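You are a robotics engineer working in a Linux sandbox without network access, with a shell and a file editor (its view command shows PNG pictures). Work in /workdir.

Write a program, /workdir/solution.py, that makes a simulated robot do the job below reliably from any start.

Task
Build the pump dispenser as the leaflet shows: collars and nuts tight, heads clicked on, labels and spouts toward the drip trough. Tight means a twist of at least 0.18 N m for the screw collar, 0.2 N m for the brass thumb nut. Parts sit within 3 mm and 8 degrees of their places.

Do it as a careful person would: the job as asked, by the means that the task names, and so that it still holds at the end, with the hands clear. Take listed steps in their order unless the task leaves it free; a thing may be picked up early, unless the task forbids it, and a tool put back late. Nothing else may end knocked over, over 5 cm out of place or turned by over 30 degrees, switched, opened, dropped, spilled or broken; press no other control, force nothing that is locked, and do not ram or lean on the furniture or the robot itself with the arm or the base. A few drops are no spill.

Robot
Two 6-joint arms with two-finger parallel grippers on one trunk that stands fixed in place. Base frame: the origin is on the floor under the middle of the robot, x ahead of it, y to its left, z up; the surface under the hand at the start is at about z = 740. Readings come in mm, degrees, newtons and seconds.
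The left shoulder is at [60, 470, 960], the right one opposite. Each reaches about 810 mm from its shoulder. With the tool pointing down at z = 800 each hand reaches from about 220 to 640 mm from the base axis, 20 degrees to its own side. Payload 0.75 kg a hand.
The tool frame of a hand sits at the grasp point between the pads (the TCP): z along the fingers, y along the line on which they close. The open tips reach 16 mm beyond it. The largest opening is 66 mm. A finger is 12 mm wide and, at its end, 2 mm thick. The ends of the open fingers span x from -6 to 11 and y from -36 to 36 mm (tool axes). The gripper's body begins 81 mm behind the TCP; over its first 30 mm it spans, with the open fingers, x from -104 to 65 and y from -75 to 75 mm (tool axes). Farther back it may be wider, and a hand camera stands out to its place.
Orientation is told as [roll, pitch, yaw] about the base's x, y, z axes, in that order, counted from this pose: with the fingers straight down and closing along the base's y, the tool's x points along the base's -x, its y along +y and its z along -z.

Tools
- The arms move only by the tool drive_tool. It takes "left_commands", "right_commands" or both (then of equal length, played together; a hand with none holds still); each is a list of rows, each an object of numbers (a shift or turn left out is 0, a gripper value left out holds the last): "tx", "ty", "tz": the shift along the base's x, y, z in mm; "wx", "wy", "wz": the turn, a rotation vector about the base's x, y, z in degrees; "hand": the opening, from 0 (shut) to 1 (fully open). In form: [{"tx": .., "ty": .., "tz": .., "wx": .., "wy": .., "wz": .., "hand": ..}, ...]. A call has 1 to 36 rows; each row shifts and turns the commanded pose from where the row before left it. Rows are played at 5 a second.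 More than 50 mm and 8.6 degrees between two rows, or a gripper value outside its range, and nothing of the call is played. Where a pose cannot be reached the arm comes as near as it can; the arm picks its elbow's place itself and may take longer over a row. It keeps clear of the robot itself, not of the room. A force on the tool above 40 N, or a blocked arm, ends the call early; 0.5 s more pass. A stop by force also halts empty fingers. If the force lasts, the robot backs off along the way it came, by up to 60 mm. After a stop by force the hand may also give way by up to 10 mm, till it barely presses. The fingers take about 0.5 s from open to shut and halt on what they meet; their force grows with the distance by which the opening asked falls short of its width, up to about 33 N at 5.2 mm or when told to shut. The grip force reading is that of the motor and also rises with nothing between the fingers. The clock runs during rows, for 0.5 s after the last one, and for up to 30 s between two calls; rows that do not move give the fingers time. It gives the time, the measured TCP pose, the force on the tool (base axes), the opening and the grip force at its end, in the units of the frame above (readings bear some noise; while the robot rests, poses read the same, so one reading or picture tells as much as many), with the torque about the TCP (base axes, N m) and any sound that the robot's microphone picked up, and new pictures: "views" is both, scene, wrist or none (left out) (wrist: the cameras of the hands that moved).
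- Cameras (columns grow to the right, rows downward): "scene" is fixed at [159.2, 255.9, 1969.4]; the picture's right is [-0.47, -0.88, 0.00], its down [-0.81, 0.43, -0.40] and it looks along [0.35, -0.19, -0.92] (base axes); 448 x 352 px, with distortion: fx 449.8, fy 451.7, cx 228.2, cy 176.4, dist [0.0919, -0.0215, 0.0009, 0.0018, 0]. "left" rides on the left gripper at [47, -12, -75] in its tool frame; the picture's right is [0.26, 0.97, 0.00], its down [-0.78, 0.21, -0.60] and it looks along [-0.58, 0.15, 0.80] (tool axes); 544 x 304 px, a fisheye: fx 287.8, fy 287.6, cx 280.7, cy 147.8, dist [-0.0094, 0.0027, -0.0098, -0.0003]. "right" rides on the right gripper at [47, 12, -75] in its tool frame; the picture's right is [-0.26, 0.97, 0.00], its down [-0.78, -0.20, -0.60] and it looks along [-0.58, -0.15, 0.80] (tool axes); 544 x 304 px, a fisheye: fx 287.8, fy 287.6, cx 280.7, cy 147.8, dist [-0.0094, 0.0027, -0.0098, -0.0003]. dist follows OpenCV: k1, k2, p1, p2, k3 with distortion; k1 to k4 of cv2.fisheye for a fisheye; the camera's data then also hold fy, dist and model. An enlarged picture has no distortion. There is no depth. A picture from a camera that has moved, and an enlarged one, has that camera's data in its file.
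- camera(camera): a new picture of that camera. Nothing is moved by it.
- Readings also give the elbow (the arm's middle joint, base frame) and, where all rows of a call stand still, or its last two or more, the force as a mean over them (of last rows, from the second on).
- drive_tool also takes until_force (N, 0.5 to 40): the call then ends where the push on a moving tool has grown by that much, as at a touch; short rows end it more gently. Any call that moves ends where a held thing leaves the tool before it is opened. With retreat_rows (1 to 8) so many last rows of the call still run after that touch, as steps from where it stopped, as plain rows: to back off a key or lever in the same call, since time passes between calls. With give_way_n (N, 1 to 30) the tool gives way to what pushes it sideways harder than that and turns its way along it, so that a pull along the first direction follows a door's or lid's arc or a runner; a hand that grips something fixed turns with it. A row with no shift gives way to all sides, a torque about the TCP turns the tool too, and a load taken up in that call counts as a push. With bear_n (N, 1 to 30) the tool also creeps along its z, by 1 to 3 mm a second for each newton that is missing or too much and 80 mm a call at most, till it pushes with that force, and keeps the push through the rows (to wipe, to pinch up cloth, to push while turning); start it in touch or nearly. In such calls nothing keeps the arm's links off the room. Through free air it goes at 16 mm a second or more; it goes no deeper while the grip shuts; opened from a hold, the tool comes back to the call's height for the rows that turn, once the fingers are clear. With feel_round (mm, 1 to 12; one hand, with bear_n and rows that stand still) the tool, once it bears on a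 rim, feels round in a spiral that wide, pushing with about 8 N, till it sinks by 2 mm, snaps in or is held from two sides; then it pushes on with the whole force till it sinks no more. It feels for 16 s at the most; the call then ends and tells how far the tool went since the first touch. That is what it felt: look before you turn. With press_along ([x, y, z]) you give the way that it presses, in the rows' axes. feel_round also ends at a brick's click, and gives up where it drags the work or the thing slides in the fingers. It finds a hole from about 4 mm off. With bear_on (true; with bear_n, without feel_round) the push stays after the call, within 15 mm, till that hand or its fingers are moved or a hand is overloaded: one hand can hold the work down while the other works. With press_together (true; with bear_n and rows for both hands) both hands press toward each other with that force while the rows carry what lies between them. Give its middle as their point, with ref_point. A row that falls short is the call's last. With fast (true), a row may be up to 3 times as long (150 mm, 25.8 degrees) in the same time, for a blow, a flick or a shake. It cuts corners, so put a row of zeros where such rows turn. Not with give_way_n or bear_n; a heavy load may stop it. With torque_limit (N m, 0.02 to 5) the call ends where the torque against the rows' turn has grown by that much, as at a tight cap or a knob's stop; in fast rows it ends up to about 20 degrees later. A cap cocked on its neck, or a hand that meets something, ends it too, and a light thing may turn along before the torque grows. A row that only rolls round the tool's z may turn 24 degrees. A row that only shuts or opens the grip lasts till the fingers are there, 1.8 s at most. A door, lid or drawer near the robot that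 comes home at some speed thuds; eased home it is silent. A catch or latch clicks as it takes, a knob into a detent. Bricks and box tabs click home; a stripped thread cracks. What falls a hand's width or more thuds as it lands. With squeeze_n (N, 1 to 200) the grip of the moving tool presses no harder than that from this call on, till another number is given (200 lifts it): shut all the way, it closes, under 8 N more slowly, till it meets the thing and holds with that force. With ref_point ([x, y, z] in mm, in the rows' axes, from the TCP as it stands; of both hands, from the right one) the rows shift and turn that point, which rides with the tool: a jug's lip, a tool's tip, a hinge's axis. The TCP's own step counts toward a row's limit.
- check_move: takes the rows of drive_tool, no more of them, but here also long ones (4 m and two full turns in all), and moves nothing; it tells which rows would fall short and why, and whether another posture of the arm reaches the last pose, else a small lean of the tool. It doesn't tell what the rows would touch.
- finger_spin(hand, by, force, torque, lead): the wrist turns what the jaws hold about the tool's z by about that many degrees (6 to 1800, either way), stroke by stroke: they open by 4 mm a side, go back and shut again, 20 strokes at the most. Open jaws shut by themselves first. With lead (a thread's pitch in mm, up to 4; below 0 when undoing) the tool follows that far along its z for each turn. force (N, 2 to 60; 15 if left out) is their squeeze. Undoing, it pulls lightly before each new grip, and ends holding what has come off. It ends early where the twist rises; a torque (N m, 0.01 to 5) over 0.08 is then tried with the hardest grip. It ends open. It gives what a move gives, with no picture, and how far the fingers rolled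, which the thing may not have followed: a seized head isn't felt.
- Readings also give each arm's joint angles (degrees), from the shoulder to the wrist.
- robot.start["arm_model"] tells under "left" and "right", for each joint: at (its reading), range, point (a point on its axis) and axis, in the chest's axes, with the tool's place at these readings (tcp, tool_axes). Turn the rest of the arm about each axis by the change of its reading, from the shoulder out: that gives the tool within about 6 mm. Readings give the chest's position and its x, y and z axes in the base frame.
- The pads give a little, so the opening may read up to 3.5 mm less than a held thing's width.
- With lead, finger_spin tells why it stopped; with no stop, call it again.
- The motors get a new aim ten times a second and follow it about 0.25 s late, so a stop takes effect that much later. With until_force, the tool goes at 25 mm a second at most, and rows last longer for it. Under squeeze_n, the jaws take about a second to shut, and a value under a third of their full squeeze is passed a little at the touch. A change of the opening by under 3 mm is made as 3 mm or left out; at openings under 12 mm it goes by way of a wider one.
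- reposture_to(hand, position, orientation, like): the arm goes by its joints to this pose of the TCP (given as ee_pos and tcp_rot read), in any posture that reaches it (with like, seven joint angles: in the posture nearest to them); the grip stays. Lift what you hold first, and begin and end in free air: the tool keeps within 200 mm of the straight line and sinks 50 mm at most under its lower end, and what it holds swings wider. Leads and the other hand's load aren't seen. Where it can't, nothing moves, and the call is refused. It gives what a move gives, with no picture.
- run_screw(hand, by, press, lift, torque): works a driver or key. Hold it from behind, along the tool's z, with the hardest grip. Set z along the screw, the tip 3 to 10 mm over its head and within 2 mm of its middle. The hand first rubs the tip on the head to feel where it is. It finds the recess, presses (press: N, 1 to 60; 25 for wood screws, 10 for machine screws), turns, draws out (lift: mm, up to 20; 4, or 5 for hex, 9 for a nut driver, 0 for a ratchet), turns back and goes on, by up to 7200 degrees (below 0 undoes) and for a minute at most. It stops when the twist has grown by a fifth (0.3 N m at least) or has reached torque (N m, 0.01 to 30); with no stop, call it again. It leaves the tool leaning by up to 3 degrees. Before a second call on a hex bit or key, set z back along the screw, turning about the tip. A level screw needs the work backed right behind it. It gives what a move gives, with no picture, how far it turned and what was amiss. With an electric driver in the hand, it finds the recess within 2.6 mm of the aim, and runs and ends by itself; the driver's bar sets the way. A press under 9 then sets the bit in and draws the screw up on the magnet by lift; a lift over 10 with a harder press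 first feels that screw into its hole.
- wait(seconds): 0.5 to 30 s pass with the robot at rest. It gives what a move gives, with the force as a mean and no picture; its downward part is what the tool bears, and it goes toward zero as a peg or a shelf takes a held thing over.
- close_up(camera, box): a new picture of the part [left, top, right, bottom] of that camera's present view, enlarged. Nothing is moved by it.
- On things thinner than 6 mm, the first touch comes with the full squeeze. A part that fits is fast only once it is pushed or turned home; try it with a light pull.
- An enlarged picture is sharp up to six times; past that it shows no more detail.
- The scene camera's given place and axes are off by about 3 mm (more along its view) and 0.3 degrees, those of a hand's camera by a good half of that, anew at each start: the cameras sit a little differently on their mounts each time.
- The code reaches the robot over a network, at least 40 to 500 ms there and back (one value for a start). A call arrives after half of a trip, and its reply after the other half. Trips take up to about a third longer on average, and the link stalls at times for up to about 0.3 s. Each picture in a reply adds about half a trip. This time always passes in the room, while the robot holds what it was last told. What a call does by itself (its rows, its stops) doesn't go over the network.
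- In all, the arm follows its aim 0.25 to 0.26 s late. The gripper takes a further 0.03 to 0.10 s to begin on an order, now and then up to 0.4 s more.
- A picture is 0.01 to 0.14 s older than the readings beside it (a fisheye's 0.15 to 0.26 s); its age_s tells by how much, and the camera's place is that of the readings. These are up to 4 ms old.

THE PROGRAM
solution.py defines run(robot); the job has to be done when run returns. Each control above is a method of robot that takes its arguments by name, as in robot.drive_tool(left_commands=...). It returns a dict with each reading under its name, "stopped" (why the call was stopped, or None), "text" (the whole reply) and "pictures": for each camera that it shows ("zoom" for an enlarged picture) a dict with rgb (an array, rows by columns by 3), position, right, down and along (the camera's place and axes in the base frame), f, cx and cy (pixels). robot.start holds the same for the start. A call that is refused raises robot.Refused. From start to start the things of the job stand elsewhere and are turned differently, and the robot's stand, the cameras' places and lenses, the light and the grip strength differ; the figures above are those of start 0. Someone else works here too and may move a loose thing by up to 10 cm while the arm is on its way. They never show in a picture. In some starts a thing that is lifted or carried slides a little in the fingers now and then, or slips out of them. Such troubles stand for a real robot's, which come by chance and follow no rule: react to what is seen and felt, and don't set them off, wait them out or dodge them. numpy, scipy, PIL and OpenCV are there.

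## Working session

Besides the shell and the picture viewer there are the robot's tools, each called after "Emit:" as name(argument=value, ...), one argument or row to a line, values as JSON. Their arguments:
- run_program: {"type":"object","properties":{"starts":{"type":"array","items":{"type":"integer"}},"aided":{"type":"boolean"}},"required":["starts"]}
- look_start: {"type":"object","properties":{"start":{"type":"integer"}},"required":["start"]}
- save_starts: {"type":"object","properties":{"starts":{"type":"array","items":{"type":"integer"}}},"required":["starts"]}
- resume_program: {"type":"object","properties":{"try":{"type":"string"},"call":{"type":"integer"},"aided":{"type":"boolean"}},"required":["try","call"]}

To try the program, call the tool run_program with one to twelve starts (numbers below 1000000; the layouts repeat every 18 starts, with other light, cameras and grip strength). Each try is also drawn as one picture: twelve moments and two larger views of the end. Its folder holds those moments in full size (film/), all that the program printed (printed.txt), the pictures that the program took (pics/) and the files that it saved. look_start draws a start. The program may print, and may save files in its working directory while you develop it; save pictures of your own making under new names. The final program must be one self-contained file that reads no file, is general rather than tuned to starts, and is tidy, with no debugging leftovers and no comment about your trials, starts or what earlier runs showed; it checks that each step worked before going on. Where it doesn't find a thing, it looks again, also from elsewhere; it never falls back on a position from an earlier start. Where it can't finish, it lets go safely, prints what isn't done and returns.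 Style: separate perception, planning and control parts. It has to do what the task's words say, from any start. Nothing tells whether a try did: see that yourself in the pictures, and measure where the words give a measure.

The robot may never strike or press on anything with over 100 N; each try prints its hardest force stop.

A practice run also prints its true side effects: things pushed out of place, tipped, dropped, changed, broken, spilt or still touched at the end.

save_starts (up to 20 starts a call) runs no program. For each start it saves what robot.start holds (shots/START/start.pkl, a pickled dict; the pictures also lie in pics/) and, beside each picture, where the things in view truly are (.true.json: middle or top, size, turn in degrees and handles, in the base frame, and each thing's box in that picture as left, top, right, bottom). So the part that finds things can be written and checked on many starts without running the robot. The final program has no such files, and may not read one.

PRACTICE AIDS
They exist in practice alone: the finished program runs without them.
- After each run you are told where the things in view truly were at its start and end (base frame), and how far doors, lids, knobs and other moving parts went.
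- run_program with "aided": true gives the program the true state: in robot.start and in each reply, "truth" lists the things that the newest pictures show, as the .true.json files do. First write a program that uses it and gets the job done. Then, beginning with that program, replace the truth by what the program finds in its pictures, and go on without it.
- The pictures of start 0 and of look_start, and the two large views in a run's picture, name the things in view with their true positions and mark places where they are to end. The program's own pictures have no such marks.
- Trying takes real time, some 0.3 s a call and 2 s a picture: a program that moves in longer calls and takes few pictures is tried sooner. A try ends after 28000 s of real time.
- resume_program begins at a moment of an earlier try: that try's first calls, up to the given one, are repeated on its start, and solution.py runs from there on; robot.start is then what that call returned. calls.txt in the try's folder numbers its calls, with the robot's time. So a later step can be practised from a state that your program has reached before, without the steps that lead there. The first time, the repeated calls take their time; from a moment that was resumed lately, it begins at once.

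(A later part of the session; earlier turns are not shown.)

```bash
cd /workdir; dev/lg 013 0 9999 110
```

```text
 279     0 resumed; drift [np.float64(0.07), np.float64(0.02)]
 279     0 STEP 9 ck
 280   441   move l 0 touch err [-0.3 -0.3 -0.   0.   0.   0.1] [2.0, 0.3, 1.6]
 281   442   opening 39 39.2 0.0
 282   446   move l 2 err [-0.1 -0.7  0.5 -0.   0.  -0.1] 
 282   446   twist defl -0.13 tq 0.05 J7 164.9 w 39.2 0.0 lag [0.13, -0.0, 0.24]
 283   446   look 0.8s  colla 0.69 d1.6/0.4 shamp 0.81 d1.7/0.9 stand 0.75 d1.7/0.5 | tro87 con57 tub70 tub73
 283   446 off [ 0.6 -0.6  7.5 -0.1 -0.2  0.3]
 283   446   truth [([21.7, 65.2], [852.0, 869.0], 24)]
 284   448   move l 2 err [-0.3 -0.5  0.7 -0.1  0.1 -0.1] 
 285   449   opening 0 8 31.2 9.2
 286   454   move l 4 touch err [ 0.2 -1.9  1.  -0.2 -0.2  0.3] [-2.7, -0.4, 3.8]
 286   454   twist defl 0.79 tq -0.13 J7 -164.6 w 31.2 8.4 lag [0.13, -0.0, 0.24]
 287   455   move l 0 touch err [-0.1  0.1 -0.1  0.   0.   0. ] [2.5, -1.3, 0.7]
 288   456   opening 39 39.2 0.1
 289   460   move l 4 err [-2.1  1.3  0.3  0.2  0.1  0. ] 
 289   460   twist defl 0.03 tq 0.05 J7 165.1 w 39.2 0.0 lag [0.25, -0.0, 0.24]
 290   460   look 0.7s  colla 0.66 d2.3/1.0 shamp 0.77 d1.4/1.4 stand 0.75 d1.5/0.5 | tro91 con60 tub62 tub72
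 290   460 off [ 0.6 -0.7  5.5 -0.3 -0.4 -0.3]
 290   460   truth [([20.8, 66.4], [850.0, 866.0], 54)]
 291   462   move l 3 err [-0.2 -0.5 -0.5  0.   0.   0.1] 
 292   464   opening 0 8 30.8 8.9
 293   468   move l 2 touch err [ 0.4 -0.5  0.  -0.2 -0.1  0.4] [1.9, -1.4, 0.8]
 293   468   twist defl 0.71 tq -0.09 J7 -164.8 w 30.8 8.3 lag [0.25, -0.0, 0.24]
 294   470   move l 0 touch err [-0.1  0.1 -0.   0.   0.   0.1] [-0.5, 0.2, -0.5]
 295   471   opening 39 38.8 0.0
 296   475   move l 4 err [-0.2 -1.3  0.6 -0.1 -0.1 -0.3] 
 296   475   twist defl -0.19 tq 0.09 J7 164.8 w 38.8 0.0 lag [0.08, -0.0, 0.24]
 297   475   look 0.7s  colla 0.70 d2.9/0.6 shamp 0.80 d1.2/0.5 stand 0.71 d1.0/0.3 | tro90 con59 tub64 tub73
 297   475 off [ 0.8 -0.6  3.  -0.  -0.3 -0.6]
 297   475   truth [([20.7, 65.4], [847.0, 863.0], 85)]
 298   477   move l 5 err [ 0.6  0.6 -0.6 -0.1 -0.1  0.4] 
 299   479   opening 0 8 32.0 4.8
 300   483   move l 5 touch err [ 1.1 -1.5 -2.2 -0.  -0.   0.4] [0.7, -0.7, 1.6]
 300   483   twist defl 0.95 tq -0.16 J7 -164.5 w 31.6 7.2 lag [0.18, -0.0, 0.24]
 301   484   move l 0 touch err [ 0.3 -0.1 -0.1 -0.  -0.1 -0.1] [0.8, 0.6, -0.3]
 302   485   opening 39 38.6 0.1
 303   490   move l 6 err [-2.2  0.9 -0.7  0.2  0.4 -0.2] 
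 303   490   twist defl -0.21 tq 0.10 J7 164.8 w 38.6 0.0 lag [0.05, -0.0, 0.24]
 304   490   look 0.7s  colla 0.71 d2.4/0.8 shamp 0.76 d1.0/0.9 stand 0.75 d1.1/0.3 | tro90 con60 tub65 tub73
 304   490 off [ 0.8 -0.6  1.1  0.   0.  -1.1]
 304   490   truth [([20.8, 66.4], [845.0, 861.0], -160)]
 305   492   move l 5 err [ 1.4 -0.9 -0.6  0.  -0.2 -0.1] 
 306   493   opening 0 8 31.2 4.8
 307   496   > drive_tool {'fast': True} stopped in row 8 (left hand): the held thing left the tool; the comma
 307   496 SETBACK the left arm stopped: stopped in row 8 (left hand): the held thing left the tool; the comma
 307   496 GAVE UP
 307   496 END left [ 0.9 -0.4  0.3 -2.2 -2.1 -0.8  0.   0.6 -0.9  2.3  1.7  0. ] right [-1.2  0.1 -0.3  2.9  
```

```bash
cd /workdir && wc -l src/*.py dev/* 2>/dev/null
```

```text
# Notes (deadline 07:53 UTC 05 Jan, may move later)
Leaflet: 1 stand, 2 trough into seat in front of pockets, 3 flasks (orange left(+y), white mid, green right; labels to trough), 4 tubes, 5 collars, 6 bar, 7 two nuts, 8 heads (spouts to trough).
truth lists omit the second nut. dev/tab.py prints layouts. dev/montage.py out cols scale files.
Arm: upper 306, forearm 300, wrist->TCP 200. Stand is beyond straight-down reach of both arms.
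    261 src/a_geometry.py
    270 src/b_parts.py
    256 src/c_view.py
    180 src/d_world.py
    181 src/e_eyes.py
    291 src/f_plan.py
    179 src/g_arm.py
    251 src/h_job.py
      1 dev/G.pkl
      1 dev/G2.pkl
      4 dev/cams.pkl
     11 dev/dims.txt
      7 dev/ed.py
     20 dev/errfit.py
     68 dev/fake.py
     36 dev/fing.py
     24 dev/fing2.py
    106 dev/foot.py
     78 dev/geo.py
     12 dev/jerr.py
     18 dev/kin0.py
     21 dev/kreg.py
      4 dev/lg
     24 dev/lib.py
      8 dev/m2.py
      9 dev/mk.py
     14 dev/montage.py
      9 dev/ov
     12 dev/pano.py
      7 dev/t1.py
     19 dev/t2.py
     38 dev/t3.py
     23 dev/t4.py
     16 dev/t5.py
      9 dev/t6.py
      8 dev/t7.py
     13 dev/tab.py
     30 dev/x0.py
     26 dev/x1.py
     48 dev/xl.py
   2593 total
```

```bash
cd /workdir && cat src/a_geometry.py src/b_parts.py
```

```text
"""Builds the pump dispenser with two soft arms.

The left arm pulls the stand into its own reach and assembles the parts in the leaflet's order;
the right arm passes it the parts that lie too far off. Every grasp and every fit is aimed by
matching edge models of the parts to the hand camera's picture.

Units are millimetres, degrees and newtons; a pose is a 4 x 4 matrix.
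"""
import copy
import functools
import itertools
from dataclasses import dataclass

import cv2
import numpy as np
from scipy.spatial.transform import Rotation

# ======================================================================================
# Geometry
# ======================================================================================

TABLE_Z = 740.0
TABLE_AREA = np.array([(225.0, -570.0), (830.0, 630.0)])      # where things may lie
UP = np.array([0.0, 0.0, 1.0])


def unit(v):
    v = np.asarray(v, float)
    return v / np.maximum(np.linalg.norm(v, axis=-1, keepdims=True), 1e-9)


def wrap(angle, period=360.0):
    return (angle + period / 2) % period - period / 2


def turn(vector):
    """The rotation matrix of a rotation vector."""
    return cv2.Rodrigues(np.radians(np.asarray(vector, float)))[0]


def turn_vector(rotation):
    return Rotation.from_matrix(rotation).as_rotvec(degrees=True)


def pose_of(position=(0, 0, 0), rotation=None):
    pose = np.eye(4)
    pose[:3, 3] = position
    if rotation is not None:
        pose[:3, :3] = rotation
    return pose


def upright(x, y, z=TABLE_Z, yaw=0.0):
    return pose_of((x, y, z), turn((0, 0, yaw)))


def inverse(pose):
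    return pose_of(-pose[:3, :3].T @ pose[:3, 3], pose[:3, :3].T)


def apply(pose, points):
    return np.asarray(points, float) @ pose[:3, :3].T + pose[:3, 3]


def shifted(pose, shift):
    return pose_of(pose[:3, 3] + shift, pose[:3, :3])


def yaw_of(pose):
    return np.degrees(np.arctan2(pose[1, 0], pose[0, 0]))


def tilt_of(pose):
    return np.degrees(np.arccos(np.clip(pose[2, 2], -1, 1)))


def heading(vector):
    return np.degrees(np.arctan2(vector[1], vector[0]))


def twist_about(pivot, twist):
    """The motion that shifts a pivot by twist[:3] and turns about it by twist[3:]."""
    rotation = turn(twist[3:])
    return pose_of(pivot + twist[:3] - rotation @ pivot, rotation)


def twist_between(start, end, pivot=None):
    """The twist about a pivot (the start's origin, unless given) that leads from start to end."""
    pivot = start[:3, 3] if pivot is None else pivot
    motion = end @ inverse(start)
    return np.r_[apply(motion, pivot) - pivot, turn_vector(motion[:3, :3])]


def lever(pose, pivot):
    """The matrix that turns a twist in a pose's own axes into a twist about the pivot."""
    rotation = pose[:3, :3]
    swing = np.radians(np.cross(rotation.T, pivot - pose[:3, 3]).T)
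    return np.block([[rotation, swing], [np.zeros((3, 3)), rotation]])


def blend(start, end, share):
    return twist_about(start[:3, 3], share * twist_between(start, end)) @ start


def table_grid(step, area=TABLE_AREA):
    x, y = np.meshgrid(*(np.arange(low, high + 1, step) for low, high in np.transpose(area)))
    return np.c_[x.ravel(), y.ravel(), np.full(x.size, TABLE_Z)]


def corners_of(box):
    return np.array(list(itertools.product(*np.transpose(box))), float)


def hoops(start, end, radius, count):
    """Rings of points along a rod."""
    angles = np.linspace(0, 2 * np.pi, 10, endpoint=False)
    ring = radius * np.c_[np.cos(angles), np.sin(angles)] @ np.linalg.svd((end - start)[None])[2][1:]
    return [centre + ring for centre in np.linspace(start, end, count)]


class Shape:
    """The edges that a thing shows in a picture, and the boxes and rods that it fills."""

    SPACING = 2.5

    def __init__(self, dark=False):
        self.dark = dark
        self.points = np.zeros((0, 3))
        self.tangents = np.zeros((0, 3))
        self.radii = np.zeros(0)
        self.boxes = []
        self.rods = []

    def _add(self, points, tangents, radius):
        self.points = np.vstack([self.points, points])
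        self.tangents = np.vstack([self.tangents, np.broadcast_to(tangents, points.shape)])
        self.radii = np.r_[self.radii, np.full(len(points), radius)]

    def line(self, start, end, radius=0.0):
        """A straight edge; with a radius, the two outlines of a rod about that line."""
        start, end = np.array(start, float), np.array(end, float)
        count = max(3, round(np.linalg.norm(end - start) / self.SPACING))
        points = start + (np.arange(count)[:, None] + 0.5) / count * (end - start)
        for side in (radius, -radius) if radius else (0.0,):
            self._add(points, unit(end - start), side)

    def loop(self, corners, radius=0.0):
        for start, end in zip(corners, corners[1:] + corners[:1]):
            self.line(start, end, radius)

    def frame(self, x, y, z, half_x, half_y, radius=0.0):
        signs = ((1, 1), (1, -1), (-1, -1), (-1, 1))
        self.loop([(x + i * half_x, y + j * half_y, z) for i, j in signs], radius)

    def ring(self, x, y, z, radius):
        angles = np.linspace(0, 2 * np.pi, max(12, round(radius * 4)), endpoint=False)
        cos, sin, zero = np.cos(angles), np.sin(angles), 0 * angles
        self._add(np.c_[x + radius * cos, y + radius * sin, z + zero], np.c_[-sin, cos, zero], 0.0)

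    def fill(self, x, y, low, high, half_x, half_y):
        self.boxes.append([(x - half_x, y - half_y, low), (x + half_x, y + half_y, high)])

    def box(self, x, y, low, high, half_x, half_y, solid=True):
        for z in (low, high):
            self.frame(x, y, z, half_x, half_y)
        for i, j in itertools.product((-half_x, half_x), (-half_y, half_y)):
            self.line((x + i, y + j, low), (x + i, y + j, high))
        if solid:
            self.fill(x, y, low, high, half_x, half_y)

    def rod(self, start, end, radius):
        self.line(start, end, radius)
        self.rods.append((np.array(start, float), np.array(end, float), radius))

    def cylinder(self, x, y, low, high, radius):
        self.rod((x, y, low), (x, y, high), radius)
        self.ring(x, y, low, radius)
        self.ring(x, y, high, radius)

    def rounded_box(self, low, high, half_x, half_y, radius):
        a, b = half_x - radius, half_y - radius
        corners = [(a, b), (a, -b), (-a, -b), (-a, b)]
        for corner, following in zip(corners, corners[1:] + corners[:1]):
            self.rod((*corner, low + radius), (*corner, high - radius), radius)
            for z in (low + radius, high - radius):
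                self.rod((*corner, z), (*following, z), radius)
        self.fill(0, 0, low, high, a, b)
        self.fill(0, 0, low + radius, high - radius, half_x, b)
        self.fill(0, 0, low + radius, high - radius, a, half_y)

    def skin(self):
        """Points on the surface, a few millimetres apart."""
        clouds = [self.points[self.radii == 0]]
        for start, end, radius in self.rods:
            clouds += hoops(start, end, radius, 2 + int(np.linalg.norm(end - start) / 8))
        for low, high in np.array(self.boxes):
            grid = np.array(list(itertools.product(*map(np.linspace, low, high, 2 + (high - low).astype(int) // 14))))
            clouds.append(grid[np.any((grid == low) | (grid == high), axis=1)])
        cloud = np.vstack(clouds)
        return cloud[np.unique(np.floor(cloud / 4), axis=0, return_index=True)[1]]

    def hulls(self):
        """Convex point sets that cover it."""
        return ([corners_of(box) for box in self.boxes]
                + [np.vstack(hoops(start, end, radius, 2)) for start, end, radius in self.rods])

    def middle(self):
        return (self.skin.min(0) + self.skin.max(0)) / 2

    def radius(self):
        return np.linalg.norm(self.skin - self.middle, axis=1).max() + 1

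    def core(self):
        """Some sixty points spread through the inside."""
        random = np.random.default_rng(0)
        clouds = [random.uniform(low, high, (1 + int(np.prod(np.subtract(high, low)) / 50), 3))
                  for low, high in self.boxes]
        for start, end, radius in self.rods:
            count = 1 + int(np.linalg.norm(end - start) * radius / 2)
            across = np.linalg.svd((end - start)[None])[2][1:]
            clouds.append(np.linspace(start, end, count) + random.uniform(-0.7, 0.7, (count, 2)) @ across * radius)
        return random.permutation(np.vstack(clouds))[:60]

    def edges(self, eye):
        """Edge points as seen from the eye, and the direction across each edge."""
        sight = eye - self.points
        sight -= self.tangents * np.sum(sight * self.tangents, axis=1, keepdims=True)
        across = unit(np.cross(self.tangents, sight))
        radii = self.radii[:, None]
        lean = np.minimum(np.abs(radii) / (np.linalg.norm(sight, axis=1, keepdims=True) + 1e-6), 1)
        points = self.points + radii * np.sqrt(1 - lean ** 2) * across
        return points + np.abs(radii) * lean * unit(sight), across

    def depth(self, eye, rays, shrink=0.15):
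        """How far each ray from the eye runs until it meets the shape (inf if it misses)."""
        nearest = np.full(len(rays), np.inf)
        slopes = 1 / np.where(np.abs(rays) < 1e-9, 1e-9, rays).T
        for low, high in self.boxes:
            a = (np.add(low, shrink) - eye)[:, None] * slopes
            b = (np.subtract(high, shrink) - eye)[:, None] * slopes
            enter, leave = np.minimum(a, b).max(0), np.maximum(a, b).min(0)
            nearest = np.where((enter < leave) & (leave > 0), np.minimum(nearest, enter), nearest)
        for start, end, radius in self.rods:
            length = np.linalg.norm(end - start)
            axis, offset = (end - start) / length, eye - start
            rise, height = rays @ axis + 1e-9, offset @ axis
            a, b = 1 - rise ** 2 + 1e-8, rays @ offset - rise * height
            gap = b * b - a * (offset @ offset - height ** 2 - (radius - shrink) ** 2)
            root = np.sqrt(np.maximum(gap, 0))
            foot, top = -height / rise, (length - height) / rise
            enter = np.maximum((-b - root) / a, np.minimum(foot, top))
            leave = np.minimum((-b + root) / a, np.maximum(foot, top))
            nearest = np.where((enter < leave) & (leave > 0), np.minimum(nearest, enter), nearest)
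        return nearest


# ======================================================================================
# The parts. Each frame lies under the part's middle, with -x toward label, spout or trough.
# ======================================================================================

PLATE = (57.0, 128.0, 10.0)         # half depth, half width, thickness
ROW_X, SEAT_X = 23.0, -32.0         # the row of pockets and posts; the trough's seat
POCKET_YS, POST_YS = (66.0, 0.0, -66.0), (112.0, -112.0)
POCKET_TOP, POST_TOP, STUD_TOP = 42.0, 122.0, 144.0
NECK_TOP, STEM_TOP, TUBE_LENGTH = 106.0, 39.0, 95.0
SLEEVE_YS, SLEEVE_TOP = (60.0, 0.0, -60.0), 109.0
CRADLE_TOP, BAR_THICKNESS = 18.0, 8.0


def stand_shape():
    shape = Shape()
    shape.box(0, 0, 0, PLATE[2], *PLATE[:2])
    for y in POCKET_YS:
        shape.box(ROW_X, y, PLATE[2], POCKET_TOP, 26, 26, solid=False)
        shape.frame(ROW_X, y, POCKET_TOP, 23.1, 23.1)
        for wall in (-24.5, 24.5):
            shape.fill(ROW_X + wall, y, PLATE[2], POCKET_TOP, 1.5, 26)
            shape.fill(ROW_X, y + wall, PLATE[2], POCKET_TOP, 26, 1.5)
        shape.loop([(ROW_X - 26.2, y + dy, z) for dy, z in ((-22, 28.7), (22, 28.7), (22, 41), (-22, 41))])
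    for y in POST_YS:
        shape.cylinder(ROW_X, y, PLATE[2], POST_TOP, 6.5)
        shape.rod((ROW_X, y, POST_TOP), (ROW_X, y, STUD_TOP), 2.8)
        for dx, dy in ((17.8, 96.5), (20.2, 98.9)):
            rail = [(SEAT_X + x, np.sign(y) * end, 13) for x, end in ((-dx, 36), (-dx, dy), (dx, dy), (dx, 36))]
            for start, end in zip(rail, rail[1:]):
                shape.line(start, end)
    return shape


def trough_shape():
    shape = Shape(dark=True)
    shape.box(0, 0, 2, 17.5, 16.4, 90.2)
    shape.box(0, 0, 2, 17.5, 11.6, 95)
    for x, y in itertools.product((-11.6, 11.6), (-90.2, 90.2)):
        shape.cylinder(x, y, 2, 17.5, 4.8)
    return shape


def flask_shape():
    shape = Shape()
    shape.rounded_box(0, 92, 22, 22, 5)
    shape.cylinder(0, 0, 92, NECK_TOP, 11.8)
    shape.ring(0, 0, NECK_TOP, 9)
    shape.loop([(-22.1, y, z) for y, z in ((-16.7, 42), (16.7, 42), (16.7, 82.5), (-16.7, 82.5))])
    return shape


def tube_shape():
    """The frame lies under the flange."""
    shape = Shape()
    for low, high, radius in ((0, 2, 12), (2, 16.5, 6.4), (19, STEM_TOP, 3.9)):
        shape.cylinder(0, 0, low, high, radius)
    shape.rod((0, 0, -TUBE_LENGTH), (0, 0, 0), 3)
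    return shape


def collar_shape():
    shape = Shape(dark=True)
    shape.cylinder(0, 0, 0, 17, 16)
    return shape


def bar_shape():
    shape = Shape()
    shape.box(0, 0, 0, BAR_THICKNESS, 16, 125)
    for y in POCKET_YS + POST_YS:
        shape.ring(0, y, BAR_THICKNESS, 8.7 if y in POCKET_YS else 3.4)
    return shape


def nut_shape():
    shape = Shape()
    shape.cylinder(0, 0, 5, 14.4, 12.9)
    shape.rod((0, 0, 0), (0, 0, 5), 6.9)
    shape.ring(0, 0, 15, 3.3)
    return shape


def head_shape():
    shape = Shape(dark=True)
    shape.cylinder(0, 0, 0, 21.2, 11.4)
    shape.rod((-10.4, 0, 18.1), (-39.7, 0, 18.1), 3.8)
    shape.rod((-39.7, 0, 18.1), (-46.2, 0, 10.8), 3.8)
    return shape


def rack_shape():
    shape = Shape()
    shape.box(0, 0, 0, 7, 28, 85)
    for y in SLEEVE_YS:
        shape.cylinder(0, y, 7, SLEEVE_TOP, 13)
    return shape


def cradle_shape():
    shape = Shape()
    shape.box(0, 0, 0, 4, 22, 72)
    for y in (-66, 66):
        shape.box(0, y, 4, CRADLE_TOP, 22, 6)
    return shape


def leaflet_shape():
    """A sheet that stands on its long edge."""
    shape = Shape()
    shape.loop([(0, 210, 0), (0, -210, 0), (0, -210, 299), (0, 210, 299)])
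    shape.fill(0.5, 0, 0, 299, 0.5, 210)
    return shape


# Colours against the table's: bounds on log green, log red / green and log blue / green.
GREY = ((-0.55, -0.11, 0.08), (0.15, 0.0, 0.26))
SLATE = ((-1.1, -0.22, 0.1), (-0.2, -0.085, 0.4))
BLACK = ((-9.0, -0.16, 0.0), (-0.55, 0.06, 0.5))
WHITE = ((-0.12, -0.1, 0.045), (9.0, 0.03, 0.3))
ORANGE = ((-1.2, 0.26, -9.0), (0.2, 9.0, -0.1))
GREEN = ((-1.2, -9.0, -0.5), (0.2, -0.22, 0.2))
BRASS = ((-1.2, 0.05, -9.0), (0.4, 0.3, -0.35))
WOOD = ((-1.0, 0.08, -0.4), (0.0, 0.3, -0.05))


@dataclass(frozen=True, eq=False)
class Kind:
    name: str
    shape: Shape
    colour: tuple
    span: float = 360.0         # the range of turns about z that are told apart; 0 if round
    width: float = 0.0          # between the pads
    grip_z: float = 0.0         # height of the pads' middle
    lift: float = 25.0          # how far it has to rise to come free
    rest: tuple = (0, 0, 0, 0, 0, 0)    # the twist from a pose on the table to how it is laid out

    @property
    def score(self):
        """How well it has to match to count as found."""
        return 0.68 if self.shape.dark else 0.5

    @property
    def approach_width(self):
        return max(self.width + 22, 44)

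    @property
    def release_width(self):
        return self.width + 7


STAND = Kind("stand", stand_shape(), GREY)
TROUGH = Kind("drip trough", trough_shape(), BLACK, 180, 33, 17)
SHAMPOO = Kind("shampoo flask", flask_shape(), ORANGE, 360, 24, 101)
CONDITIONER = Kind("conditioner flask", SHAMPOO.shape, WHITE, 360, 24, 101)
BODY_WASH = Kind("body wash flask", SHAMPOO.shape, GREEN, 360, 24, 101)
TUBE = Kind("dip tube", tube_shape(), WHITE, 0, 13, 11, TUBE_LENGTH + 8)
COLLAR = Kind("screw collar", collar_shape(), BLACK, 0, 32, 12)
BAR = Kind("locking bar", bar_shape(), GREY, 180, 32, 5, rest=(0, 0, CRADLE_TOP, 0, 0, 0))
NUT = Kind("thumb nut", nut_shape(), BRASS, 0, 26, 11)
HEAD = Kind("pump head", head_shape(), BLACK, 360, 23, 11)
RACK = Kind("tube rack", rack_shape(), SLATE, 180)
CRADLE = Kind("bar rest", cradle_shape(), WOOD, 180)
LEAFLET = Kind("leaflet", leaflet_shape(), WHITE, 60, rest=(0, 0, 0, 0, 30, 0))
FLASKS = (SHAMPOO, CONDITIONER, BODY_WASH)      # from left to right, as on the leaflet


# ======================================================================================
# The robot
# ======================================================================================

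SIDES = {"left": -1, "right": 1}
TOOL_DOWN = np.diag([-1.0, 1.0, -1.0])
UPPER_ARM, FOREARM, HAND_LENGTH = np.array([59.55, 0.0, 300.0]), 300.0, 200.0
FULL_OPENING, TIP_Z = 66.0, 16.0

# Convex hulls of a shut finger in the tool frame.
BLADE = np.array([(8.8, -0.2, 16), (8.8, 0.8, 16), (-1.2, -0.3, 16.1), (-29.5, 7.4, -68.5),
                  (24.9, 39.7, -68.5), (24.9, 9, -68.5), (-29.5, 39.7, -68.5)])
KNUCKLE = np.array([(17.7 + 10.5 * np.cos(a), y, -50.5 + 10.5 * np.sin(a))
                    for a in np.radians(range(-90, 91, 30)) for y in (6, 25)]
                   + [(x, y, -80) for x in (-20, 18) for y in (8, 34)])
# The gripper's rail, its two cameras and the wrist as boxes in the tool frame.
HAND_BOXES = np.array([[(-38, -75, -150), (38, 75, -68)], [(-104, -28, -150), (0, 28, -81)],
                       [(0, -32, -120), (66, 32, -66)], [(-40, -45, -245), (40, 45, -150)]])


def shoulder(side):
    return np.array([60.0, -470.0 * SIDES[side], 960.0])


def links(side, joints):
    """The pose of each link; the last one is the tool."""
    roll, pitch = SIDES[side] * UP, np.array([0.0, 1.0, 0.0])
    offsets = (shoulder(side), 0 * UP, UPPER_ARM, FOREARM * UP, 0 * UP, HAND_LENGTH * UP)
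    steps = [pose_of(offset, turn(angle * axis))
             for offset, axis, angle in zip(offsets, (roll, pitch, pitch, roll, pitch, roll), joints)]
    return list(itertools.accumulate(steps, np.matmul))


def tool_pose(side, joints):
    return links(side, joints)[-1]


def jacobian(side, joints, pivot=None):
    """The tool's twist about a pivot (the TCP, unless given) for each degree of each joint."""
    poses = links(side, joints)
    pivot = poses[-1][:3, 3] if pivot is None else pivot
    axes = np.array([pose[:3, 1] if i in (1, 2, 4) else SIDES[side] * pose[:3, 2] for i, pose in enumerate(poses)])
    return np.c_[np.radians(np.cross(axes, [pivot - pose[:3, 3] for pose in poses])), axes].T


def joints_for(side, pose):
    """The elbow-up, wrist-down posture for a tool pose; the arm is straight if that is too far."""
    wrist = pose[:3, 3] - HAND_LENGTH * pose[:3, 2] - shoulder(side)
    upper, bend = np.linalg.norm(UPPER_ARM), np.arctan2(UPPER_ARM[0], UPPER_ARM[2])
    elbow = np.arccos(np.clip((wrist @ wrist - upper ** 2 - FOREARM ** 2) / (2 * upper * FOREARM), -1, 1))
    swing = np.arctan2(wrist[1], wrist[0])
    lift = (np.arctan2(np.hypot(wrist[0], wrist[1]), wrist[2])
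            - np.arctan2(FOREARM * np.sin(elbow), upper + FOREARM * np.cos(elbow)))
    rest = (turn(np.degrees((0, 0, swing))) @ turn(np.degrees((0, lift + elbow, 0)))).T @ pose[:3, :3]
    sign = SIDES[side]
    return np.degrees([sign * swing, lift - bend, elbow + bend, sign * np.arctan2(rest[1, 2], rest[0, 2]),
                       np.arccos(np.clip(rest[2, 2], -1, 1)), sign * np.arctan2(rest[2, 1], -rest[2, 0])])


def gravity_load(side, joints):
    """The hand's lever on each joint, in metres: the joints sag in proportion to it."""
    weight_at = apply(tool_pose(side, joints), (0, 0, -HAND_LENGTH / 2))
    return -np.degrees(jacobian(side, joints, weight_at)[2]) / 1000


def finger_hulls(opening):
    return [(hull + (0, opening / 2, 0)) * (1, side, 1) for hull in (BLADE, KNUCKLE) for side in (-1, 1)]


def hand_hulls(opening):
    return [corners_of(box) for box in HAND_BOXES] + finger_hulls(opening)


def arm_hulls(side, joints, opening):
    """Convex point sets that cover the whole arm."""
    *poses, tool = links(side, joints)
    base, elbow, wrist = (pose[:3, 3] for pose in poses[1:4])
    ball = 58 * unit(np.delete(list(itertools.product((-1, 0, 1), repeat=3)), 13, axis=0))
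    spine = (base - 150 * UP, base, elbow, wrist)
    return ([np.r_[start + ball, end + ball] for start, end in zip(spine, spine[1:])]
            + [apply(tool, hull) for hull in hand_hulls(opening)])


def finger_shape(opening):
    """The edges of the fingers that stand out in their own hand's camera."""
    shape = Shape()
    for near, outer, far, far_base, outer_base, *_ in finger_hulls(opening)[:2]:
        shape.line(near, far)
        shape.line(far, far + 0.55 * (far_base - far))
        shape.line(outer, outer + 0.45 * (outer_base - outer))
    return shape


def hand_distance(points, opening):
    """How far the nearest of some points in the tool frame is from the hand."""
    x, y, z = points[:, 0], np.abs(points[:, 1]) - opening / 2, points[:, 2]
    back = TIP_Z - z
    gaps = [np.c_[np.maximum(0.98 * (x - 9 - 0.24 * back), 0.95 * (-x - 1.5 - 0.33 * back)),
                  np.maximum(-y, 0.91 * (y - 1.5 - 0.46 * back)), np.maximum(-back, back - 90)]]
    gaps += [np.maximum(low - points, points - high) for low, high in HAND_BOXES]
    gaps = np.vstack(gaps)
    return np.min(np.linalg.norm(np.maximum(gaps, 0), axis=1) + np.minimum(gaps.max(1), 0), initial=np.inf)
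```

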